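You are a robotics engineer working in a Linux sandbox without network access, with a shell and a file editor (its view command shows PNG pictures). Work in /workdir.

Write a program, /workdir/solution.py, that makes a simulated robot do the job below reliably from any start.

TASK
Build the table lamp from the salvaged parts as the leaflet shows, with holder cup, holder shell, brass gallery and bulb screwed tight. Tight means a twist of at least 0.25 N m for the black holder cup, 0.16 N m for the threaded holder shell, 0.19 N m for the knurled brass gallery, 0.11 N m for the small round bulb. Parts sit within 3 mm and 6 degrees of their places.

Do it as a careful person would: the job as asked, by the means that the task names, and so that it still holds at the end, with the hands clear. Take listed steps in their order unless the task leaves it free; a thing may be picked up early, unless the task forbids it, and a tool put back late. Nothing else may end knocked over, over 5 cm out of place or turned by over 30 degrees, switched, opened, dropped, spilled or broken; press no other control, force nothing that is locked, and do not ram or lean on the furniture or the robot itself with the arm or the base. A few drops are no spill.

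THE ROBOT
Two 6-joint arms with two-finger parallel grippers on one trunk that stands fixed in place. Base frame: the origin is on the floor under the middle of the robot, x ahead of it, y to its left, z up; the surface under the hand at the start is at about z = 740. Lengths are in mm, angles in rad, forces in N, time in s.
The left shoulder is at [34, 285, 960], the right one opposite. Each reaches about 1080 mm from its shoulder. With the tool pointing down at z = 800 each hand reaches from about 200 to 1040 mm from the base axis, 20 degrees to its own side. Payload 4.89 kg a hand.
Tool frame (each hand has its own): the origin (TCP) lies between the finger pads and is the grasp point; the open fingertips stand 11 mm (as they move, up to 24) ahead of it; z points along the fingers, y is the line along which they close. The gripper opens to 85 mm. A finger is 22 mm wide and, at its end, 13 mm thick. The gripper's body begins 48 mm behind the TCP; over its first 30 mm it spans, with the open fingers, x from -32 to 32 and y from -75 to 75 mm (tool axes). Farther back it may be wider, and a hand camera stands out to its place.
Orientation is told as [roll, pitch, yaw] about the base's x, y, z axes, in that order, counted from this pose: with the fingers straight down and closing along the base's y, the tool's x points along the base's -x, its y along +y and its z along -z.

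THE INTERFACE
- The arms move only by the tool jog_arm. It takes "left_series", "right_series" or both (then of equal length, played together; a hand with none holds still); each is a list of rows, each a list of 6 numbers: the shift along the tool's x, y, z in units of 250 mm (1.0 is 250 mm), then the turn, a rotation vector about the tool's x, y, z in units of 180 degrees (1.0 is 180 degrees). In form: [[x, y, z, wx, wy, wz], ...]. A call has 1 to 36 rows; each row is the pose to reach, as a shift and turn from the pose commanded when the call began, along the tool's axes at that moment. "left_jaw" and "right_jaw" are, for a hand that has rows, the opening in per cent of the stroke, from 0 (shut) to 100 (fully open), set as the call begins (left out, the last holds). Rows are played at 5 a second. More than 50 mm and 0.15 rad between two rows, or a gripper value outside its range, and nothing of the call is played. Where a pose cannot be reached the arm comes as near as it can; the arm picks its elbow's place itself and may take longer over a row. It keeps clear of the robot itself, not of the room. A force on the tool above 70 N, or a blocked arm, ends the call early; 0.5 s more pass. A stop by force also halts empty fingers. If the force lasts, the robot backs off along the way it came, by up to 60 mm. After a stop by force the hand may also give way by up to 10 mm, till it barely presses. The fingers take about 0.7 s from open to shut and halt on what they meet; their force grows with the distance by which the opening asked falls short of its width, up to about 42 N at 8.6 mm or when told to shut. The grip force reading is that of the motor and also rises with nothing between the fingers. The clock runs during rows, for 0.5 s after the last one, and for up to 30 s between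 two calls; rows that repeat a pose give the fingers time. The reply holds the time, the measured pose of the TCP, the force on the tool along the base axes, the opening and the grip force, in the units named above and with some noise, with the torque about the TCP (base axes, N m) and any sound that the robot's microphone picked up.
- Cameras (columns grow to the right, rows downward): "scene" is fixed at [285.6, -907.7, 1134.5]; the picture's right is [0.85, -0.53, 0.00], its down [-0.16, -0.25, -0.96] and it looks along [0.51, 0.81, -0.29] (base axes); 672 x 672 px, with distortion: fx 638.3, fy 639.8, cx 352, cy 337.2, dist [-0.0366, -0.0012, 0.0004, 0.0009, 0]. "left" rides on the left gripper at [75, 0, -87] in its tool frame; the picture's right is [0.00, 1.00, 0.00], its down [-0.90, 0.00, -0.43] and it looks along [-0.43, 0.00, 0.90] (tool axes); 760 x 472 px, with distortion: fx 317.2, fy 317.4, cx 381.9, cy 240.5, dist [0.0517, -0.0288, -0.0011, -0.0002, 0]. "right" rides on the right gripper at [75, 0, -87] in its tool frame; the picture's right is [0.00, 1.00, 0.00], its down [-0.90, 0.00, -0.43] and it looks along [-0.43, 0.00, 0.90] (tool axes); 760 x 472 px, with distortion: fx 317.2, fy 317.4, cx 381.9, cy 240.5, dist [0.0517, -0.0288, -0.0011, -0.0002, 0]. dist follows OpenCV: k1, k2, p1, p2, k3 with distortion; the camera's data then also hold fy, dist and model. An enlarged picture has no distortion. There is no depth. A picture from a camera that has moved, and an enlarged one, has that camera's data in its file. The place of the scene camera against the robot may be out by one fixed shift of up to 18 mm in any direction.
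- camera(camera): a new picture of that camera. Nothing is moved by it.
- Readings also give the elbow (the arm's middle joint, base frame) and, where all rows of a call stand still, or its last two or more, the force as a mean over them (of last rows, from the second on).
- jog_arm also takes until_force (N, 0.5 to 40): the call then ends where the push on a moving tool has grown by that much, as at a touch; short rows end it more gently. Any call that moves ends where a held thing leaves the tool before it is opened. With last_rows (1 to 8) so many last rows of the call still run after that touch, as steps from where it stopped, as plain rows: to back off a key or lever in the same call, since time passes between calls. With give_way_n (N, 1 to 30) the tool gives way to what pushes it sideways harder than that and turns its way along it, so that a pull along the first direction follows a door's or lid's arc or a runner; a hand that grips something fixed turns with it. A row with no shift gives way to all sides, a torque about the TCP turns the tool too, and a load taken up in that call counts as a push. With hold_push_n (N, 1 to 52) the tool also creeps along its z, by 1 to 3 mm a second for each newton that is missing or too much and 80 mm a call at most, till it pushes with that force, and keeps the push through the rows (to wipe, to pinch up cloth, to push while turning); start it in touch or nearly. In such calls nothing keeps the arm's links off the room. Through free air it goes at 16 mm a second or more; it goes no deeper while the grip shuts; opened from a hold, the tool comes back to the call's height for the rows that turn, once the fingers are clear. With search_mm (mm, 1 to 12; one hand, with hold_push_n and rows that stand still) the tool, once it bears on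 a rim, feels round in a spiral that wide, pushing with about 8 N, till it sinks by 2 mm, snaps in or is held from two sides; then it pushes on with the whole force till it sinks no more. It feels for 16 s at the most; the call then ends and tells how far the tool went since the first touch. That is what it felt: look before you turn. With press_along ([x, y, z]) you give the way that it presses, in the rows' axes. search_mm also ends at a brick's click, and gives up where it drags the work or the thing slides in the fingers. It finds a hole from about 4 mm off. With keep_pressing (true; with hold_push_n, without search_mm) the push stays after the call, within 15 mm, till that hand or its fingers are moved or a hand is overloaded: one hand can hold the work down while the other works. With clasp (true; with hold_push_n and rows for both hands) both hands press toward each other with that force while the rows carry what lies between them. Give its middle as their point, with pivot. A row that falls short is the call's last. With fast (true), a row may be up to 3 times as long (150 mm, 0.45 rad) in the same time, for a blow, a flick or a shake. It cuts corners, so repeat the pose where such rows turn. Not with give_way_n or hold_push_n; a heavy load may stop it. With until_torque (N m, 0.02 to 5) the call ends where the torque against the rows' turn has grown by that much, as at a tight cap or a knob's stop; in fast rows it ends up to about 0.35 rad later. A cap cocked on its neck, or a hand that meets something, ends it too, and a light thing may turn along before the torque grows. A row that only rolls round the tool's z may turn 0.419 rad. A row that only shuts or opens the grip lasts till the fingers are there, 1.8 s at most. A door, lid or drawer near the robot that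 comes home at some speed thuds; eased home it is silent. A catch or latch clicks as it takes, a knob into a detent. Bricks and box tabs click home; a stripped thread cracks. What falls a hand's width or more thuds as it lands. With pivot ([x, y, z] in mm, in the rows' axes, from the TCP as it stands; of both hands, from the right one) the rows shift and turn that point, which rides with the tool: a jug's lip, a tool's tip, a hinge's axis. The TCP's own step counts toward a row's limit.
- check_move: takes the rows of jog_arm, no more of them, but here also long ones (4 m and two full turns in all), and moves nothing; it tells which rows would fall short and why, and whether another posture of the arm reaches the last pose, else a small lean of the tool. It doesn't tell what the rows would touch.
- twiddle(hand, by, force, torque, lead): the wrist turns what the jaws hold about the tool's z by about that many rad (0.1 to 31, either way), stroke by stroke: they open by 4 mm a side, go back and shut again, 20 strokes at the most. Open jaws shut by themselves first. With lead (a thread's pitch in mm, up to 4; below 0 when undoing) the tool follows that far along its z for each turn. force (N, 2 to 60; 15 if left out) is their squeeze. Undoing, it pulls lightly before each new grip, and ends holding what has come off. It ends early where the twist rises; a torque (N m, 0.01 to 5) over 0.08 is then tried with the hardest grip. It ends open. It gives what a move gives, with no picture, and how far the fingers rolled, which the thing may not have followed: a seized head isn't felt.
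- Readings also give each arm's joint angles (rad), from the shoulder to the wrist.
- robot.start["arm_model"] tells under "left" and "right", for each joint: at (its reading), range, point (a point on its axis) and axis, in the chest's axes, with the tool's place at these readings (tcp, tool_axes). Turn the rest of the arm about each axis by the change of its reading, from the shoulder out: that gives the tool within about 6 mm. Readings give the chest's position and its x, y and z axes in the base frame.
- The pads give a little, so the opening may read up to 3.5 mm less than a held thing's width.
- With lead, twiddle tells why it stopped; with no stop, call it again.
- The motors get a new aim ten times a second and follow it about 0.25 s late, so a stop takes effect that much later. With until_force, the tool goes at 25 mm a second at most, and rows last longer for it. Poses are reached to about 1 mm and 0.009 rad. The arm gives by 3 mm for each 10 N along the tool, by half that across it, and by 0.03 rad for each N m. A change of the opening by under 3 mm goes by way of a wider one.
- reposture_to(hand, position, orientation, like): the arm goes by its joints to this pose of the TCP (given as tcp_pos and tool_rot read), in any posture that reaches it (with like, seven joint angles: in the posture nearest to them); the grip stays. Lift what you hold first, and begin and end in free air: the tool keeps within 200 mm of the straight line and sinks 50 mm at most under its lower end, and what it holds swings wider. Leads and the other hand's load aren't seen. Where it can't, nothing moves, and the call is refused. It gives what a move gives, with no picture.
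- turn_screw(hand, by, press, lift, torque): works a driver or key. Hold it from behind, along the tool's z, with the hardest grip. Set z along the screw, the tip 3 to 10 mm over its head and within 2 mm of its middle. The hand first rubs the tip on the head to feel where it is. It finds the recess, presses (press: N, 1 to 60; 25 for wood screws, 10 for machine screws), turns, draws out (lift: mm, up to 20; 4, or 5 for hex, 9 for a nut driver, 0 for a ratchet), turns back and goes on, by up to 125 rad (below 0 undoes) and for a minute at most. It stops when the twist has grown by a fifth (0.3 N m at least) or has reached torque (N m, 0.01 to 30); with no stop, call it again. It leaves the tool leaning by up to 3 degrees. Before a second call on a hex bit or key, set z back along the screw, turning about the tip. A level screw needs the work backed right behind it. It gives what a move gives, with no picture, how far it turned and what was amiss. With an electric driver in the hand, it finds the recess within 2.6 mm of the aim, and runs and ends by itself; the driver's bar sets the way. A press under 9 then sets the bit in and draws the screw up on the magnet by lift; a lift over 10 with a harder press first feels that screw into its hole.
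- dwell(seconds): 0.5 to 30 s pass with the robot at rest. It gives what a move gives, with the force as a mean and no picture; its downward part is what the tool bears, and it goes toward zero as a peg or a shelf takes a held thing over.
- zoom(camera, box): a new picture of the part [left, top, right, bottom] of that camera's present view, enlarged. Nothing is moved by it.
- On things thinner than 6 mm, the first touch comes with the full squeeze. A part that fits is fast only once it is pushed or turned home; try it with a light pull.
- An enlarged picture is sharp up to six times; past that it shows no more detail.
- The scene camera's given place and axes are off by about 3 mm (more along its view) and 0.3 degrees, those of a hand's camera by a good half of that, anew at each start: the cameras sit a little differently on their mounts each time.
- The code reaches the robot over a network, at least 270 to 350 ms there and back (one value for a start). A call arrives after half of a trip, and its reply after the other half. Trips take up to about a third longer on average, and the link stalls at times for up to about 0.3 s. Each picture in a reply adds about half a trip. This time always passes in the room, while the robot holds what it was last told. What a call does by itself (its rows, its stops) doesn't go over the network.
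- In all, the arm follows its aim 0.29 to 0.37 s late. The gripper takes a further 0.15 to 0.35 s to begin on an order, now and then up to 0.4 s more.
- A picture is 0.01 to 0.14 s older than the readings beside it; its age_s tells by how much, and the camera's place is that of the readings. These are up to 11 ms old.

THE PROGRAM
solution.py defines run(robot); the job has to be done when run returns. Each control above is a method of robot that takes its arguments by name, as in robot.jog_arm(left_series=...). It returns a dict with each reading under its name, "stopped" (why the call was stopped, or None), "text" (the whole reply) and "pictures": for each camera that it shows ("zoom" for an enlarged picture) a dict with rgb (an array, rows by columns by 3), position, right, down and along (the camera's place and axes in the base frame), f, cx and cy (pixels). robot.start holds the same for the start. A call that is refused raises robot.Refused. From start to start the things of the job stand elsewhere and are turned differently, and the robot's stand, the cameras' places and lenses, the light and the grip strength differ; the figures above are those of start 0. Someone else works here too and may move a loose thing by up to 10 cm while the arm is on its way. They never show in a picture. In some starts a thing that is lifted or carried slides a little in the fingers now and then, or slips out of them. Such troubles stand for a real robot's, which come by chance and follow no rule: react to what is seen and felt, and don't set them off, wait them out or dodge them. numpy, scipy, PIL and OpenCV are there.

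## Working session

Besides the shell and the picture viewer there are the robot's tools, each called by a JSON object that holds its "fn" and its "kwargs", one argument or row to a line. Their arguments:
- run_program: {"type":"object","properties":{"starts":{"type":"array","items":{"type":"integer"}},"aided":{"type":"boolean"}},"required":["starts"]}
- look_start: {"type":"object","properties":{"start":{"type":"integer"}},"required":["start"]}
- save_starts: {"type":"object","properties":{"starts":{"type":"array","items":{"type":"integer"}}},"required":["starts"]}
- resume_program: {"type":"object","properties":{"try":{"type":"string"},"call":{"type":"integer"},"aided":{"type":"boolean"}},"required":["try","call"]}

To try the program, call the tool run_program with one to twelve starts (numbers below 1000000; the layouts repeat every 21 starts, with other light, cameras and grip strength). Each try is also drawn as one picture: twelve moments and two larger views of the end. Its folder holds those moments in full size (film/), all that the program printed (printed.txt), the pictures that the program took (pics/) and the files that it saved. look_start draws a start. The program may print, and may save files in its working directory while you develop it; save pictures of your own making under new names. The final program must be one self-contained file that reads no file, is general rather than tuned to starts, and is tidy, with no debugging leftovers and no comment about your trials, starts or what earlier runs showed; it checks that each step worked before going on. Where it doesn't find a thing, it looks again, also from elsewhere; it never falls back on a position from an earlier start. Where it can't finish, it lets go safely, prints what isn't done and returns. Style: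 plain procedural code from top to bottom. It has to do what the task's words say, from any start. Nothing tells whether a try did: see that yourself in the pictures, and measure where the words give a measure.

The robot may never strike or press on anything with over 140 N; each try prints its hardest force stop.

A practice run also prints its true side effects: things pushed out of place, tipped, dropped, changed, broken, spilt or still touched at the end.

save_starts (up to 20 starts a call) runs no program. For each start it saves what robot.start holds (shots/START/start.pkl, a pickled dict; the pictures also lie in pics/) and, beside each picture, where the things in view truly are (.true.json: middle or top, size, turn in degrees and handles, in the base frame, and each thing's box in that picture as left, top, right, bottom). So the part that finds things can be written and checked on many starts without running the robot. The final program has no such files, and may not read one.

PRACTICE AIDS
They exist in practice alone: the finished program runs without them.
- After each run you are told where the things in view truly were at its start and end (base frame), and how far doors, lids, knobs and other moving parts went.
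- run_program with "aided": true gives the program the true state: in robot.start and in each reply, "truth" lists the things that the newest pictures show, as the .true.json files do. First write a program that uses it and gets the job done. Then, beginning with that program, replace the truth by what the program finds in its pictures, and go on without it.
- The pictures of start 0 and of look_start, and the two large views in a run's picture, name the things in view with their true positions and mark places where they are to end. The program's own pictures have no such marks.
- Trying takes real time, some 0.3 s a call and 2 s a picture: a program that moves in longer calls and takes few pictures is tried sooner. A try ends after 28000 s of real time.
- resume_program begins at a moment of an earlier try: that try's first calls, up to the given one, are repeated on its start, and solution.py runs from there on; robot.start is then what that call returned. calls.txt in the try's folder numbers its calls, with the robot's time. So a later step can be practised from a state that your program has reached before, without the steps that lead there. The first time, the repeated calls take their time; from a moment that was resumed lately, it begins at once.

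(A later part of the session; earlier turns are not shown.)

```bash
cd /workdir; ls; cat build.sh; wc -l src/*; cat src/a_parts.py src/b_vision.py
```

```text
build.sh
data
dev
mont.py
pics
runs
shots
solution.py
src
src_v1
src_v2
start0
truth.py
#!/bin/sh
# usage: build.sh [extra files...]  (no argument: the plain program)
cd /workdir; cat src/[a-z]_*.py "$@" > solution.py; python3 -m pyflakes solution.py 2>/dev/null; python3 -c "import ast;ast.parse(open('solution.py').read())"; wc -l solution.py
   91 src/a_parts.py
  227 src/b_vision.py
   73 src/c_find.py
   70 src/d_kin.py
  170 src/e_plan.py
  147 src/f_move.py
  369 src/g_task.py
 1147 total
"""Builds the table lamp: finds the parts with the hand cameras, threads them on in the leaflet's
order, screws cup, shell, gallery and bulb tight and sets the shade on top.

Lengths are in mm. A pose is [x, y, z, azimuth, tilt], the angles in degrees; with a tilt the
fingers lean toward the camera's side, so that the camera is on top.
"""
import cv2
import numpy as np
from scipy import ndimage
from scipy.spatial.distance import cdist
from scipy.spatial.transform import Rotation

TABLE = 740.0
UP = np.array([0.0, 0.0, 1.0])
HANDS = {"left": 1, "right": -1}


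def arc(radius, height, half_width, half_height, first, last):
    angles = np.radians(np.linspace(first, last, 13))
    return list(zip(radius + half_width * np.cos(angles), height + half_height * np.sin(angles)))


# The parts in the leaflet's order. All are round; outline lists (radius, height) from the bottom up.
# width: what the jaws read on it. tips: how far over its bottom the fingertips end, upright and tilted.
# tilts: the hand's tilts that clear the rod. entry, rest, seat: heights over the table at which its
# bottom meets the lamp, may be let go and is home. turns: the length of its thread.
# mark: colour, radius and height of a ring that tells its top from its bottom. lying: its lean on its side.
# torque: the twist that makes it tight and the one to aim for, in N m.
PARTS = {
    "base": dict(colour="dark", outline=[(63.3, 0), (65, 4), (65, 8), (55, 13), (40, 17), (20, 21), (5, 22)],
                 width=9.6, tips=(112, 108), tilts=(0, 35, 50), seat=0),
    "foot cup": dict(colour="brass", outline=[(26.5, 0), (26.8, 1), (26.8, 9), (22, 10), (15, 11.5), (6.5, 12)],
                     width=52.8, tips=(1.5, 1.5), tilts=(50, 55), entry=152, seat=22),
    "barrel": dict(colour="oak", outline=[(14.5, 0), (17.3, 4), (19, 10), (19.3, 15.4), (17.6, 20), (14.7, 24)],
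                   width=38.5, tips=(3, 3), tilts=(40, 50), entry=152, seat=34),
    "reel": dict(colour="brown", outline=[(22.5, 0), (24.6, 2), (25.3, 5), (25.1, 23.3), (25, 26), (22.5, 28)],
                 width=51.5, tips=(3, 3), tilts=(40, 50), entry=152, seat=58),
    "disc": dict(colour="white", outline=[(18, 0), (19.9, 1.5), (20, 12), (18, 14)],
                 width=39.3, tips=(2, 2), tilts=(0, 35, 50), entry=152, seat=86),
    "ball": dict(colour="green", outline=arc(5.6, 14.4, 13.6, 13.1, -85, 85),
                 width=38.1, tips=(3, 3), tilts=(0, 35, 50), entry=152, seat=100),
    "sleeve": dict(colour="brass", outline=[(10, 0), (11, 1), (11, 13), (10, 14)],
                   width=22.0, tips=(2, 2), tilts=(0, 35, 50), entry=152, seat=128),
    "holder cup": dict(colour="dark", outline=[(11, 0), (17.9, 6.8), (20.4, 20.8), (17.2, 29)],
                       width=40.2, tips=(6, 5), tilts=(0, 35, 50), entry=152, rest=146, seat=142,
                       turns=4.0, torque=(0.25, 0.35)),
    "insert": dict(colour="porcelain", outline=[(14, 0), (15, 1), (15, 25), (14, 26)],
                   width=30.1, tips=(14, 14), tilts=(0, 35, 50), entry=171, rest=157, seat=152,
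                   mark=("brass", 9.5, 26)),
    "shell": dict(colour="dark", outline=[(20.2, 0), (22, 10), (22.9, 13.5), (20.6, 36), (19.2, 38.6)],
                  width=40.9, tips=(16, 15), tilts=(0, 35, 50), entry=178, rest=169, seat=164,
                  turns=3.0, torque=(0.16, 0.24), mark=("dark", 22, 13)),
    "gallery": dict(colour="brass", outline=[(28.3, 0), (28.9, 9), (25, 16.6)],
                    width=57.4, tips=(2, 1.5), tilts=(0, 35, 50), entry=202, rest=185, seat=179,
                    turns=2.5, torque=(0.19, 0.27)),
    "bulb": dict(colour="white", outline=arc(0, 49.9, 22.4, 22.6, -50, 85),
                 width=44.4, tips=(31, 31), tilts=(0, 35, 50), entry=202, rest=189, seat=181,
                 turns=2.0, torque=(0.11, 0.17), mark=("white", 9, 17), lying=79),
    "shade": dict(colour="cream", outline=[(28.8, 0), (29, 79.5)],
                  width=57.8, tips=(50, 48), tilts=(0, 35, 50), entry=253, seat=189),
}
SAME_BOTH_WAYS = ("barrel", "reel", "disc", "ball", "sleeve", "shade")
ROD_TOP = 152
CONTRAST = np.array([[1, 1, 1], [6, -6, 0], [0, 6, -6]], np.float32).T
MOUNT_SPREAD = np.array([2, 2, 2, .004, .004, .004])


def radius(name):
    return max(r for r, _ in PARTS[name]["outline"])


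def height(name):
    return max(z for _, z in PARTS[name]["outline"])


def extent(name):
    """The radius of a ball that holds the part, however it lies."""
    return np.hypot(radius(name), height(name) / 2)


# What the program knows as it goes along.
robot = None
reading = {}       # the newest readings
mount_error = {hand: np.zeros(6) for hand in HANDS}   # each hand camera's shift and turn on its mount
table_tint = {}    # the table's colour in each hand camera
spots = {}         # the bottom's middle of the base and of each part that is still loose
doubtful = set()   # the loose parts that have moved, and so may have fallen over
built = []         # the parts that are on the lamp
turned = {}        # how many turns each threaded part has made
clutter = []       # other things on the table, as posts
load = {}          # what is being carried: hand, name, tilt and its bottom's offset in the tool frame


# ---------------------------------------------------------------- pictures

def fingertip(gap):
    """How far the fingertips stand ahead of the TCP at this opening."""
    return 11 + 0.94 * (np.sqrt(57.2 ** 2 - (gap / 2 - 4.9) ** 2) - 43.1)


def camera_of(view, error=None):
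    """Place and axes of a view's camera, corrected for how it sits on its mount."""
    error = mount_error[view["hand"]] if error is None else error
    axes = Rotation.from_rotvec(error[3:]).as_matrix() @ view["axes"]
    return view["place"] + error[:3] @ view["axes"], axes


def project(view, points, error=None):
    """Pixels of points in the base frame; those far outside the lens's field get -1000."""
    place, axes = camera_of(view, error)
    x, y, depth = np.moveaxis((points - place) @ axes.T, -1, 0)
    x, y = x / np.maximum(depth, 1), y / np.maximum(depth, 1)
    k1, k2, p1, p2, k3 = view["dist"]
    r2 = np.minimum(x * x + y * y, 3.0)
    gain = 1 + k1 * r2 + k2 * r2 ** 2 + k3 * r2 ** 3
    bent = np.stack([x * gain + 2 * p1 * x * y + p2 * (r2 + 2 * x * x),
                     y * gain + p1 * (r2 + 2 * y * y) + 2 * p2 * x * y], -1)
    return np.where((r2 < 3.0)[..., None], bent * view["f"] + view["centre"], -1000.0)


def sample(image, pixels):
    pixels = np.asarray(pixels, np.float32)
    return cv2.remap(image, pixels[..., 0], pixels[..., 1], cv2.INTER_LINEAR, borderValue=0)


def colours(view, pixels):
    return sample(view["rgb"], pixels).astype(np.float32) / 64


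def tints(view, pixels):
    """Brightness, red over green and green over blue, all as logarithms."""
    return np.log(colours(view, pixels) + 8) @ np.array([[1 / 3, 1, 0], [1 / 3, -1, 1], [1 / 3, 0, -1]], np.float32)


def in_sight(view, pixels):
    return sample(view["open"], pixels) == 255


def unblocked_pixels(view, tcp, axes, gap):
    """255 where the picture shows the room, 0 where it shows the hand's own gripper."""
    mask = np.full(view["rgb"].shape[:2], 255, np.uint8)
    tip = fingertip(gap)
    boxes = [((-60, 19), (-45, 45), (-80, -52))]
    for side in (-1, 1):
        boxes.append(((-12, 11), side * (gap / 2 + np.array([-0.7, 12])), (tip - 40, tip - 1)))
        boxes.append(((-16, 14), side * (gap / 2 + np.array([-2, 24])), (tip - 62, tip - 38)))
        boxes.append(((-18, 20), side * np.array([gap / 4 + 6, gap / 4 + 52]), (-62, tip - 53)))
    place, camera_axes = camera_of(view)
    for box in boxes:
        corners = (tcp + np.array(np.meshgrid(*box)).reshape(3, -1).T @ axes.T - place) @ camera_axes.T
        pixels = corners[:, :2] / np.maximum(corners[:, 2:], 4) * view["f"] + view["centre"]
        cv2.fillConvexPoly(mask, cv2.convexHull(pixels.astype(np.int32)), 0)
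    return mask


def make_view(hand, picture, tcp, axes, gap):
    """A picture, slightly smoothed, with its camera."""
    rgb = cv2.GaussianBlur(picture["rgb"].astype(np.uint16) * 64, (0, 0), 0.6)
    view = dict(hand=hand, rgb=rgb, place=np.array(picture["position"], float),
                axes=np.array([picture["right"], picture["down"], picture["along"]], float),
                f=np.array([picture["f"], picture.get("fy", picture["f"])]),
                centre=np.array([picture["cx"], picture["cy"]]) - 0.5, dist=picture.get("dist", np.zeros(5)))
    view["open"] = unblocked_pixels(view, tcp, axes, gap)
    return view


def ramp(value, low, high):
    return np.clip((value - low) / (high - low), 0, 1)


def likeness(colour, view, pixels):
    """How much these pixels look like a colour, from 0 to 1, judged against the table's tint."""
    light, red, yellow = np.moveaxis(tints(view, pixels) - table_tint[view["hand"]], -1, 0)
    if colour == "brass":
        return ramp(yellow, .10, .26) * ramp(red - .45 * yellow, .07, .02)
    if colour == "oak":
        return ramp(red, .05, .17) * ramp(yellow, .03, .10) * ramp(red - .45 * yellow, 0, .03)
    if colour == "brown":
        return ramp(red, .02, .12) * ramp(yellow - .5 * red, .03, -.03) * ramp(light, -.1, -.3)
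    if colour == "green":
        return ramp(red, -.06, -.2)
    if colour in ("white", "porcelain"):
        white = ramp(yellow + .1 * light, -.025, -.065) * ramp(light, -.4, -.2) * ramp(red, -.16, -.11)
        contacts = ramp(yellow + .3 * light, .05, .1) * ramp(yellow, .4, .3) * ramp(red - .45 * yellow, .05, .02)
        return white if colour == "white" else np.maximum(white, 0.6 * contacts)
    if colour == "dark":
        grey = ramp(light, -.25, -.6) * ramp(yellow, -.03, -.08)
        return np.maximum(grey, ramp(light, -.15, -1.2)) * ramp(abs(red + .06), .18, .12)
    if colour == "cream":
        return ramp(yellow, .02, .055) * ramp(yellow, .22, .16) * ramp(abs(red), .06, .04) * ramp(light, -.3, -.2)
    return ramp(abs(yellow), .06, .04) * ramp(abs(red), .045, .03) * ramp(abs(light + .1), .55, .45)


# ---------------------------------------------------------------- fitting outlines to pictures

ROUND = np.radians(np.arange(0, 360, 5))
NORMALS = np.stack([np.cos(ROUND), np.sin(ROUND)], 1)
SURFACES = {name: np.array([(r * c, r * s, z) for r, z in part["outline"] for c, s in NORMALS])
            for name, part in PARTS.items()}


def placed(points, spot):
    """A part's points in the base frame. A spot is its bottom's middle; a rotation vector (degrees) may follow."""
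    return spot[:3] + (Rotation.from_rotvec(spot[3:], degrees=True).apply(points) if len(spot) > 3 else points)


def edges(name, view, spot, reach):
    """Looks for the part's edge within reach (mm) of where its outline would be with its bottom at spot.

    For each direction in the picture it gives the outermost point of the part, the edge's pixel,
    whether that place can be seen, and how far the edge is to be trusted.
    """
    points = SURFACES[name]
    pixels = project(view, placed(points, spot))
    outer = (pixels @ NORMALS.T).argmax(0)
    place, axes = camera_of(view)
    pixel_size = max((placed(points.mean(0), spot) - place) @ axes[2], 1) / view["f"][0]
    step = max(0.1, pixel_size / 4)
    span, count = int(max(2.0, 2.5 * pixel_size) / step), int(reach / step) + 1
    offsets = np.arange(-count - span, count + span + 1) * step / pixel_size
    lines = pixels[outer, None] + NORMALS[:, None] * offsets[:, None]
    sums = ndimage.convolve1d(np.cumsum(likeness(PARTS[name]["colour"], view, lines), 1), [.5, .5, 0], 1)
    fall = (2 * sums[:, span:-span] - sums[:, :-2 * span] - sums[:, 2 * span:]) / span
    change = ndimage.gaussian_filter1d(colours(view, lines) @ CONTRAST, 2.0, 1, order=1)
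    clear = ndimage.minimum_filter1d(in_sight(view, lines), span + 1, 1)[:, span:-span]
    best = (ramp(fall, 0, 0.7) ** 2 * clear * np.linalg.norm(change, axis=2)[:, span:-span]).argmax(1)
    seen = clear[:, count] & (pixels.min() > -999)
    return dict(points=points[outer], pixels=pixels[outer] + NORMALS * offsets[best + span, None], size=pixel_size,
                seen=seen, trust=seen * ramp((fall * clear)[np.arange(len(best)), best], 0.1, 0.3))


def misfit(view, spot, edge, error=None):
    """Distances (mm) from the outline at spot to the edge that was found."""
    return ((project(view, placed(edge["points"], spot), error) - edge["pixels"]) * NORMALS).sum(1) * edge["size"]


def solve_robustly(off, slope, trust, reach, stiffness, stretch):
    """The change of the unknowns that best cancels off, outliers aside, against springs on each unknown."""
    change = np.zeros(slope.shape[1])
    for scale in np.geomspace(reach, reach / 4, 6):
        weighted = slope.T * trust / (1 + ((off + slope @ change) / scale) ** 2)
        change = -np.linalg.solve(weighted @ slope + np.diag(stiffness), weighted @ off + stiffness * stretch)
    return change


def fit_outline(name, views, guess, reach=8.0, springs=(0.05, 0.05, 1e6)):
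    """Moves the part from guess, against a spring on each of its values, till its outline lies on its edges.

    Gives its spot and the share of the outline that fits.
    """
    spot = np.array(guess, float)
    for reach in np.geomspace(reach, 2.0, 4):
        found = [(view, edges(name, view, spot, reach)) for view in views]
        off, *moved = [np.concatenate([misfit(view, spot + way, edge) for view, edge in found])
                       for way in (0, *np.eye(len(spot)))]
        slope, trust = (moved - off).T, np.concatenate([edge["trust"] for _, edge in found])
        change = solve_robustly(off, slope, trust, reach, np.array(springs), spot - guess)
        spot += change
    seen = sum(edge["seen"].sum() for _, edge in found)
    return spot, (trust / (1 + ((off + slope @ change) / 1.2) ** 4)).sum() / max(seen, 40)


def axis_of(spot):
    return placed(UP, spot) - spot[:3]


def under_middle(name, spot):
    """The point of the table under the part's middle."""
    return np.r_[placed(UP * height(name) / 2, spot)[:2], TABLE]


def marked(name, view, spot):
    """How well the view shows the part's mark, if it has one."""
    if "mark" not in PARTS[name]:
        return 0.0
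    colour, size, level = PARTS[name]["mark"]
    pixels = project(view, placed(np.c_[size * NORMALS, np.full(len(NORMALS), level)], spot))[None]
    return (likeness(colour, view, pixels) * in_sight(view, pixels)).mean()


def fit_posture(name, views, near):
    """Fits the part upright, upside down and lying every way round. Gives the best spot and its share."""
    solid, fits = np.vstack([SURFACES[name], np.zeros(3)]), []
    for turn in [(0, 0), (180, 0), *PARTS[name].get("lying", 90) * NORMALS[::3]]:
        guess = np.r_[0, 0, 0, turn, 0]
        guess[:3] = np.r_[near[:2] - under_middle(name, guess)[:2], TABLE - placed(solid, guess)[:, 2].min()]
        spot, share = fit_outline(name, views, guess, 10, (0.05, 0.05, 0.5, 0.05, 0.05, 0.05))
        mark = np.mean([marked(name, view, spot) for view in views])
        afloat = min(0.1 * abs(placed(solid, spot)[:, 2].min() - TABLE), 0.3)
        if name not in SAME_BOTH_WAYS or axis_of(spot)[2] > -0.5:
            fits.append((share + mark - afloat + 0.05 * (not any(turn)), spot, share))
    return max(fits, key=lambda fit: fit[0])[1:]


def calibrate_cameras(views, found):
    """Finds how each hand's camera sits on its mount, so that all views agree on where things stand."""
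    for reach in (9.0, 6.0, 3.0, 2.0, 2.0):
        offs, slopes, trusts = [], [], []
        for view in views:
            error, first = mount_error[view["hand"]], 6 * list(HANDS).index(view["hand"])
            for k, (name, spot) in enumerate(found.items()):
                edge = edges(name, view, spot, reach)
                if edge["trust"].sum() < 25:
                    continue
                off = misfit(view, spot, edge)
                slope = np.zeros((len(off), 12 + 2 * len(found)))
                for axis, way in enumerate(np.diag(MOUNT_SPREAD)):
                    slope[:, first + axis] = misfit(view, spot, edge, error + way) - off
                for axis, way in enumerate(np.eye(3)[:2]):
                    slope[:, 12 + 2 * k + axis] = misfit(view, spot + way, edge) - off
                offs.append(off), slopes.append(slope), trusts.append(edge["trust"])
        stretch = np.concatenate([mount_error[hand] / MOUNT_SPREAD for hand in HANDS] + [np.zeros(2 * len(found))])
        stiffness = np.r_[np.full(12, 1.0), np.full(2 * len(found), 0.05)]
        change = solve_robustly(np.concatenate(offs), np.vstack(slopes), np.concatenate(trusts), reach, stiffness, stretch)
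        for hand, part in zip(HANDS, change[:12].reshape(2, 6)):
            mount_error[hand] = mount_error[hand] + part * MOUNT_SPREAD
        for name, shift in zip(found, change[12:].reshape(-1, 2)):
            found[name] = found[name] + np.r_[shift, 0]
```

```bash
cd /workdir; cat src/c_find.py src/d_kin.py
```

```text
# ---------------------------------------------------------------- finding things on the table

CELL = 4.0
GRID = np.stack(np.meshgrid(np.arange(400, 1300, CELL), np.arange(-760, 680, CELL), indexing="ij"), -1)
table_room = np.zeros(GRID.shape[:2])   # each cell's distance from the table's edge and the clutter


def seen_from_above(colour, views, level):
    """Likeness to a colour of each grid cell at this height, per view; nan where a view doesn't show it."""
    points = np.dstack([GRID, np.full(GRID.shape[:2], TABLE + level)])
    layers = []
    for view in views:
        pixels = project(view, points)
        steep = np.linalg.norm(GRID - view["place"][:2], axis=2) < 1.35 * (view["place"][2] - TABLE)
        layers.append(np.where(steep & in_sight(view, pixels), likeness(colour, view, pixels), np.nan))
    return np.array(layers, np.float32)


def table_top(views):
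    """The grid cells that are seen to be bare table, and all cells of the table top that are in view."""
    layers = seen_from_above("table", views, 0)
    bare = ndimage.binary_opening(np.nan_to_num(layers).max(0) > 0.6, iterations=2)
    labels, _ = ndimage.label(bare)
    cells = np.argwhere(bare & (labels == np.bincount(labels[bare], minlength=1).argmax()))
    top = np.zeros(bare.shape, np.uint8)
    if len(cells):
        cv2.fillConvexPoly(top, cv2.convexHull(cells[:, ::-1].astype(np.int32)), 1)
    return bare, (top > 0) & np.isfinite(layers).any(0)


def ring_mean(image, inner, outer):
    steps = np.arange(-np.ceil(outer / CELL), np.ceil(outer / CELL) + 1) * CELL
    distance = np.hypot(*np.meshgrid(steps, steps))
    kernel = ((distance >= inner) & (distance <= outer)).astype(np.float32)
    return cv2.filter2D(image.astype(np.float32), -1, kernel / kernel.sum())


def candidates(name, views, bare, top):
    """Places where the part may be, as (score, name, spot)."""
    part, size, fallen = PARTS[name], radius(name), name in doubtful
    blob = np.zeros(bare.shape)
    for level in [max(z for r, z in part["outline"] if r > size - 0.6)] + [size] * fallen:
        layers = seen_from_above(part["colour"], views, level)
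        mean = np.nansum(layers, 0) / np.maximum(np.isfinite(layers).sum(0), 1)
        blob = np.maximum(blob, ring_mean(mean, 0.6 * size, size - 1) - ring_mean(mean, size + 4, size + 12))
    around = ring_mean(bare, size + 12, size + 35) / np.maximum(ring_mean(top, size + 12, size + 35), 0.3)
    alone = ramp(around + 0.25 * fallen, 0.45, 0.75) * ndimage.binary_erosion(top, iterations=3)
    alone *= ramp(abs(GRID[..., 1]), 720, 570)
    blob *= alone
    peaks = np.argwhere((blob == ndimage.maximum_filter(blob, 9)) & (blob > 0.1))
    found = []
    for cell in sorted(map(tuple, peaks), key=lambda cell: -blob[cell])[:8]:
        showing = [view for view, layer in zip(views, layers) if np.isfinite(layer[cell])]
        if showing:
            spot, share = fit_outline(name, showing, np.r_[GRID[cell], TABLE])
            if fallen and share < 0.7:
                spot, share = fit_posture(name, showing[:4], GRID[cell])
                spot, share = under_middle(name, spot), 0.9 * share
            witnesses = min(len(showing) + 1.5, len(views) + 1.5, 4) / min(len(views) + 1.5, 4)
            found.append((share * min(1.0, 0.6 + blob[cell]) * alone[cell] * witnesses, name, spot))
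    return found


def find_parts(names, views, taken=(), least=0.3):
    """Spots of those of the named parts that the views show, away from the spots that are taken."""
    table, found = table_top(views), {}
    for score, name, spot in sorted((c for name in names for c in candidates(name, views, *table)), key=lambda c: -c[0]):
        free = all(np.linalg.norm(spot[:2] - other[:2]) > 30 for other in [*taken, *found.values()])
        if name not in found and free and score > least:
            found[name] = spot
    return found


# ---------------------------------------------------------------- reach and clearance

SHOULDER_Z, UPPER_ARM, FOREARM, ARM_OFFSET, WRIST_LINK, HAND_LENGTH = 960, 425, 392, 134, 100, 242
ROLL_LIMIT = 168
CAMERA = np.array([75.0, 0.0, -87.0])
CAMERA_AXES = np.array([[0, 1, 0], [-0.903, 0, -0.43], [-0.43, 0, 0.903]])


def tool_axes(pose):
    """The tool's axes as columns, for one pose or many."""
    turn, tilt = np.radians(pose[..., 3]), np.radians(pose[..., 4])
    side = np.stack([-np.sin(turn), np.cos(turn), 0 * turn], -1)
    ahead = np.stack([-np.cos(turn) * np.sin(tilt), -np.sin(turn) * np.sin(tilt), -np.cos(tilt)], -1)
    return np.stack([np.cross(side, ahead), side, ahead], -1)


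def shoulder(hand):
    return np.array([60.0, 420.0 * HANDS[hand], SHOULDER_Z])


def arm_at(hand, poses):
    """For each pose: the reach to spare, the last joint's roll, and points along wrist and forearm."""
    axes = tool_axes(poses)
    wrist = poses[..., :3] - HAND_LENGTH * axes[..., 2]
    out = wrist - shoulder(hand)
    heading = np.arctan2(out[..., 1], out[..., 0]) + HANDS[hand] * np.arcsin(
        ARM_OFFSET / np.maximum(np.hypot(out[..., 0], out[..., 1]), ARM_OFFSET))
    across = np.stack([-np.sin(heading), np.cos(heading), 0 * heading], -1)
    link = np.cross(axes[..., 2], across)
    link /= np.linalg.norm(link, axis=-1, keepdims=True)
    knuckle = wrist - WRIST_LINK * link
    joint = knuckle + HANDS[hand] * ARM_OFFSET * across
    span = np.linalg.norm(joint - shoulder(hand), axis=-1, keepdims=True)
    along = (joint - shoulder(hand)) / span
    bend = np.arccos(np.clip((span ** 2 + FOREARM ** 2 - UPPER_ARM ** 2) / (2 * span * FOREARM), -1, 1))
    to_elbow = np.sin(bend) * np.cross(along, across) - np.cos(bend) * along
    roll = np.degrees(np.arctan2(-(axes[..., 1] * link).sum(-1), -(axes[..., 0] * link).sum(-1)))
    points = [knuckle + 50 * link, knuckle - 15 * link] + [knuckle + (joint - knuckle) * way for way in (.3, .6, .9, 1.1)]
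    points += [joint + way * to_elbow for way in (70, 140, 210)]
    return np.minimum(UPPER_ARM + FOREARM - span[..., 0], span[..., 0] - 230), roll, np.stack(points, -2)


def hand_balls(gap):
    """Balls [x, y, z, radius] in the tool frame that make up fingers, gripper and camera."""
    tip = fingertip(gap)
    balls = [(0, 0, -84, 36), (0, 0, -125, 45), (0, 0, -170, 42), (0, 0, -215, 44), (0, 0, -255, 46),
             (84, 0, -106, 22), (55, 0, -122, 14), (-48, 0, -125, 22)]
    for side in (-1, 1):
        balls += [(x, side * (gap / 2 + 6.5), tip - back, 6.5) for x in (-5, 5) for back in (6.5, 18, 30)]
        balls += [(0, side * (gap / 2 + 14), tip - 46, 14), (0, side * (gap / 4 + 37), -62, 18)]
    return np.array(balls)


def clearance(hand, poses, gap, posts, carried=np.zeros((0, 3))):
    """The least distance from hand, arm and carried points (tool frame) to the posts, for each pose.

    Posts are upright cylinders [x, y, radius, top]. The table counts for all but fingers and load.
    It is -100 where a pose is out of reach or too near the other arm.
    """
    balls = np.vstack([hand_balls(gap), np.c_[carried, np.full(len(carried), 3)]])
    spare, roll, arm = arm_at(hand, poses)
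    centres = np.concatenate([poses[:, None, :3] + balls[:, :3] @ tool_axes(poses).transpose(0, 2, 1), arm], 1)
    sizes = np.r_[balls[:, 3], np.full(arm.shape[1], 56)]
    beside = cdist(centres[..., :2].reshape(-1, 2), posts[:, :2]).reshape(*centres.shape[:2], -1) - posts[:, 2]
    distance = np.hypot(np.maximum(beside, 0), np.maximum(centres[..., 2:] - posts[:, 3], 0)).min(2, initial=200)
    distance = np.minimum(distance, np.where(sizes > 10, centres[..., 2] - TABLE, 200))
    allowed = (spare > 6) & (abs(roll) < ROLL_LIMIT) & (HANDS[hand] * centres[..., 1].T > -370).all(0)
    return np.where(allowed, (distance - sizes).min(1), -100)
```

```bash
cd /workdir; cat src/e_plan.py src/f_move.py
```

```text
# ---------------------------------------------------------------- planning

TURNS = np.arange(-180, 180, 10)


def unwound(hand, poses):
    """The same poses, their azimuths counted the way the last joint has to get there."""
    out = poses[..., :2] - shoulder(hand)[:2]
    near = np.degrees(np.arctan2(out[..., 1], out[..., 0])) + arm_at(hand, poses)[1]
    poses = np.array(poses, float)
    poses[..., 3] = near + (poses[..., 3] - near + 180) % 360 - 180
    return poses


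def shifted(pose, by):
    pose = np.array(pose, float)
    pose[..., :3] += by
    return pose


def grip_offset(name, tilt):
    """Where the part's bottom is in the tool frame when it is held as planned."""
    part = PARTS[name]
    corner = np.array([-11.0 if tilt else 0.0, 0.0, fingertip(part["width"])])
    return corner - part["tips"][bool(tilt)] * UP @ tool_axes(np.array([0, 0, 0, 0, tilt]))


def holding_pose(offset, bottom, turn, tilt):
    """The pose, or one for each turn, that puts the point at offset in the tool frame on bottom."""
    pose = np.stack(np.broadcast_arrays(0.0, 0.0, 0.0, turn, tilt), -1)
    return shifted(pose, bottom - tool_axes(pose) @ offset)


def backward(pose):
    """The level direction from the fingers to the wrist; none for an upright hand."""
    turn = np.radians(pose[..., 3])
    return np.stack([np.cos(turn), np.sin(turn), 0 * turn], -1) * (pose[..., 4:] > 10)


def opening(name):
    return min(PARTS[name]["width"] + 18, 85)


def hover_height(name):
    """How far over its grip the hand looks at a part."""
    return max(100, (ROD_TOP if name == "base" else height(name)) + 35) - PARTS[name]["tips"][0]


def stacked():
    """The parts that are on the lamp, or may be because it isn't known where else they are."""
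    return [name for name in list(PARTS)[1:] if name not in spots and name != load.get("name")]


def top_on_lamp(name):
    return PARTS[name]["seat"] + height(name) + 8


def lamp_top():
    return max([ROD_TOP] + [top_on_lamp(name) for name in stacked()])


def footprint(name):
    return extent(name) if name in doubtful else radius(name)


def posts(without=()):
    """All that stands on the table as upright cylinders [x, y, radius, top]."""
    found = [(*spot[:2], footprint(name), TABLE + (2 * extent(name) if name in doubtful else height(name)))
             for name, spot in spots.items() if name not in without]
    if "base" in spots and "base" not in without:
        found.append((*spots["base"][:2], 5, TABLE + ROD_TOP))
        found += [(*spots["base"][:2], radius(name), TABLE + top_on_lamp(name)) for name in stacked()]
    return np.array(found + clutter).reshape(-1, 4)


def best_turn(hand, stations, gap, obstacles, cost=None):
    """Of poses for each turn at several stations: the roomiest turn's score and its pose at the first."""
    near = obstacles[np.linalg.norm(obstacles[:, :2] - stations[0][0, :2], axis=1) < 520]
    room = np.min([clearance(hand, poses, gap, near) for poses in stations], 0)
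    spare = np.min([arm_at(hand, poses)[0] for poses in stations], 0)
    poses = unwound(hand, stations[0])
    cost = 0.02 * abs(poses[:, 3] - pose_of(hand)[3]) if cost is None else cost
    score = np.where(room > 3, np.minimum(room, 25) + 0.4 * np.minimum(spare, 30) - cost, -np.inf)
    return score.max(), poses[score.argmax()]


def plan_pick(hand, name, spot, tilt, offset=None):
    grip = holding_pose(grip_offset(name, tilt) if offset is None else offset, spot, TURNS, tilt)
    stations = [shifted(grip, UP * hover_height(name) * share) for share in (0, 0.3, 0.6, 1)]
    return best_turn(hand, stations, opening(name), posts(without=[name]))


def plan_righting(name, spot, lean):
    """Score, hand and grip pose for a fallen part: across its axis, leaning toward its top as far as there is room."""
    axis, part = axis_of(spot), PARTS[name]
    waist = spot[:3] + axis * (part["tips"][1] + 12)
    turns = np.arange(-180, 180, 5)
    askew = abs(turns) * np.sin(np.radians(lean))
    turns, askew = turns[askew < 16] + np.degrees(np.arctan2(-axis[1], -axis[0])), askew[askew < 16]
    plans = []
    for tilt in range(-45, 51, 5):
        lowest = waist[2] - 6 * np.cos(np.radians(tilt)) - 11 * np.sin(np.radians(abs(tilt)))
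        grip = holding_pose(UP * (fingertip(part["width"]) - 6), waist + UP * max(TABLE + 2 - lowest, 0), turns, tilt)
        for hand in HANDS:
            stations = [shifted(grip, UP * rise) for rise in (0, 30, 70)]
            score, pose = best_turn(hand, stations, opening(name), posts(without=[name]), 1.5 * askew)
            plans.append((score - abs(tilt + lean - 55), hand, pose))
    return max(plans, key=lambda plan: plan[0])


def plan_place(hand, name, lamp, tilt):
    part = PARTS[name]
    home = holding_pose(grip_offset(name, tilt), lamp + UP * part["seat"], TURNS, tilt)
    over = shifted(home, UP * (part["entry"] - part["seat"] + 20))
    stations = [home, shifted(home, 45 * backward(home)), (home + over) / 2, over, shifted(over, 110 * backward(over))]
    return best_turn(hand, stations, opening(name), posts(without=[name, "base"]))


def plan_screwing(name, lamp):
    """The margin (mm) and the hand that best reaches the part on the lamp, upright and all the way round."""
    grip = holding_pose(grip_offset(name, 0), lamp + UP * PARTS[name]["rest"], TURNS, 0)
    over = shifted(grip, UP * (height(name) - PARTS[name]["tips"][0] + 12))
    margins = []
    for hand in HANDS:
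        room = np.sort(clearance(hand, grip, opening(name), posts(without=[name, "base"])))[3]
        margins.append((min(room, arm_at(hand, over)[0].min() - 6), hand))
    return max(margins)


def lamp_in_reach(margin):
    return all(plan_screwing(name, spots["base"])[0] > margin for name in PARTS if "turns" in PARTS[name])


def plan_transfer(name, lamp):
    """The score, hand and grip pose with which the part is best taken to a lamp standing there."""
    plans = []
    for hand in HANDS:
        for rank, tilt in enumerate(PARTS[name]["tilts"]):
            pick, grip = plan_pick(hand, name, spots[name], tilt)
            if pick > -np.inf:
                plans.append((min(pick, plan_place(hand, name, lamp, tilt)[0]) - 6 * rank, hand, grip))
    return max(plans, key=lambda plan: plan[0], default=(-np.inf, None, None))


def free_spots(name, near):
    """Spots on the table with room for the thing, the nearest first."""
    room = table_room + 10
    for other, spot in spots.items():
        if other != name:
            room = np.minimum(room, np.linalg.norm(GRID - spot[:2], axis=2) - footprint(other))
    places = GRID[::5, ::5][room[::5, ::5] > footprint(name) + 20]
    return [np.r_[place, TABLE] for place in sorted(places, key=lambda place: np.linalg.norm(place - near[:2]))]


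def plan_shift(name, suits):
    """Hand, grip pose and the nearest new spot for a thing such that suits() holds; None if there is none."""
    picks = [(*plan_pick(hand, name, spots[name], tilt), hand) for hand in HANDS for tilt in (0, 35, 50)]
    picks = sorted((pick for pick in picks if pick[0] > -np.inf), key=lambda pick: 0.2 * pick[1][4] - pick[0])
    old = spots[name]
    try:
        for spot in free_spots(name, old)[:400 if picks else 0]:
            spots[name] = spot
            if suits():
                for _, grip, hand in picks:
                    if plan_pick(hand, name, spot, grip[4])[0] > 12:
                        return hand, grip, spot
    finally:
        spots[name] = old


# ---------------------------------------------------------------- moving

def note(reply):
    """Keeps a reply's readings and tells whether the call was stopped early."""
    reading.update((key, value) for key, value in reply.items() if key != "pictures")
    return bool(reply["stopped"])


def tool_of(hand):
    """The measured TCP and tool axes."""
    axes = Rotation.from_euler("xyz", reading[hand + "_tool_rot"]).as_matrix() * [-1, 1, -1]
    return np.array(reading[hand + "_tcp_pos"], float), axes


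def pose_of(hand):
    tcp, axes = tool_of(hand)
    angles = np.degrees([np.arctan2(-axes[0, 1], axes[1, 1]), np.arctan2(axes[2, 0], -axes[2, 2])])
    return unwound(hand, np.r_[tcp, angles])


def gap_of(hand):
    return reading[hand + "_finger_gap"]


def doubt(name):
    if name != "base":
        doubtful.add(name)


def jog(hand, rows, jaws=None, **options):
    """Plays rows on one hand, with the jaws set to that many mm. Tells whether it was stopped early."""
    if jaws is not None:
        options[hand + "_jaw"] = float(np.clip(jaws / 0.85, 0, 100))
    stopped = note(robot.jog_arm(**{hand + "_series": np.asarray(rows, float).tolist()}, **options))
    if load.get("hand") == hand and gap_of(hand) < 0.75 * PARTS[load["name"]]["width"]:
        name = load["name"]
        load.clear()
        doubt(name)
        raise RuntimeError("the %s slipped out of the fingers" % name)
    return stopped


def set_jaws(hand, gap):
    jog(hand, np.zeros((1, 6)), jaws=gap)


def steps_through(poses, step=40):
    """Poses along straight lines through the given ones, each within one row of the one before."""
    path = []
    for start, end in zip(poses, poses[1:]):
        count = int(np.ceil(max(np.linalg.norm((end - start)[:3]) / step, np.linalg.norm((end - start)[3:]) / 7, 1)))
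        path += [start + (end - start) * k / count for k in range(1, count + 1)]


def go(hand, *poses, step=40, jaws=None, **options):
    """Moves straight through the poses. Tells whether something stopped it."""
    path = steps_through([pose_of(hand), *poses], step)
    for first in range(0, len(path), 20):
        tcp, axes = tool_of(hand)
        part = np.vstack([steps_through([pose_of(hand), path[first]], 1.1 * step), path[first + 1:first + 20]])
        turns = Rotation.from_matrix(axes.T @ tool_axes(part)).as_rotvec()
        stopped = jog(hand, np.c_[(part[:, :3] - tcp) @ axes / 250, turns / np.pi], jaws=jaws, **options)
        if stopped or np.linalg.norm(tool_of(hand)[0] - part[-1, :3]) > 20:
            return True
    return False


def settle(hand, pose, within=0.5):
    """Goes to a pose nearby and corrects till the readings agree with it."""
    for _ in range(5):
        off = pose_of(hand) - pose
        if np.linalg.norm(off[:2]) < within and abs(off[2]) < 1.5 * within and abs(off[3:]).max() < 0.5:
            return
        go(hand, pose)


def raised(hand, pose, level):
    """The pose at this level or higher, drawn toward the shoulder as far as the reach demands."""
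    pose = shifted(pose, UP * max(level - pose[2], 0))
    inward = (shoulder(hand) - pose[:3]) * [1, 1, 0]
    for _ in range(30):
        if arm_at(hand, pose)[0] < 20:
            pose = shifted(pose, 10 * inward / np.linalg.norm(inward))
    return unwound(hand, pose)


def routes(hand, start, goal, levels):
    """Ways up, across and down at each level: straight, and by a place near the robot where it can turn."""
    for level in levels:
        up, down = raised(hand, start, level), raised(hand, goal, level)
        hub = np.r_[720, (up[1] + down[1]) / 2 * 0.6 + 120 * HANDS[hand], max(up[2], down[2])]
        yield [up, down, goal]
        for tilt in (goal[4], 0):
            yield [up, np.r_[hub, (up[3] + down[3]) / 2, tilt], down, goal]
            yield [up, *(unwound(hand, np.r_[hub, np.clip(end[3], -130, 130), tilt]) for end in (up, down)), down, goal]


def load_points():
    """The carried thing's surface in the tool frame."""
    return load["offset"] + SURFACES[load["name"]] @ tool_axes(np.array([0, 0, 0, 0, load["tilt"]]))


def travel(hand, goal, jaws=85, low=False):
    """Moves up, over everything and down to the goal, with the other arm out of the way."""
    other = next(name for name in HANDS if name != hand)
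    if np.linalg.norm(pose_of(other)[:3] - parking(other)[:3]) > 30 and np.any(goal != parking(hand)):
        travel(other, parking(other))
    start, goal, carried = pose_of(hand), unwound(hand, goal), np.zeros((0, 3))
    levels = TABLE + np.r_[[35, 75, 125] * low, lamp_top() + np.array([60, 25, 110])]
    if load.get("hand") == hand:
        carried, jaws = load_points()[::5], None
        levels = levels + np.linalg.norm(carried, axis=1).max() - 25
    gap, obstacles = max(gap_of(hand), jaws or 0), posts()
    enough = min(15, clearance(hand, np.array([start, goal]), gap, obstacles, carried).min() - 3)
    most_room, best = -np.inf, None
    for route in routes(hand, start, goal, levels):
        room = clearance(hand, steps_through([start, *route], 20), gap, obstacles, carried).min()
        if room > most_room:
            most_room, best = room, route
        if room >= max(enough, 0):
            break
    if most_room < min(enough, 0) or arm_at(hand, goal)[0] < 0:
        raise RuntimeError("there is no clear way for the %s arm" % hand)
    if go(hand, *best, jaws=jaws):
        raise RuntimeError("the %s arm was stopped on its way: %s" % (hand, reading["stopped"]))


def parking(hand):
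    return np.array([480, 480 * HANDS[hand], 1100, 0, 0], float)


def look(hand, point=None, half_width=None):
    """A new view from the hand's camera: all of it, or enlarged to half_width (mm) around a point."""
    tcp, axes = tool_of(hand)
    if point is None:
        picture = robot.camera(camera=hand)["pictures"][hand]
    else:
        lens = robot.start["pictures"][hand]
        size = np.array(lens["rgb"].shape[1::-1])
        x, y, depth = CAMERA_AXES @ ((point - tcp) @ axes - CAMERA)
        half = np.clip(lens["f"] * half_width / depth / size[1], 0.09, 0.5) * size
        middle = np.clip(lens["f"] * np.array([x, y]) / depth + [lens["cx"], lens["cy"]], half, size - half)
        picture = robot.zoom(camera=hand, box=np.r_[middle - half, middle + half].astype(int).tolist())["pictures"]["zoom"]
    return make_view(hand, picture, tcp, axes, gap_of(hand))
```

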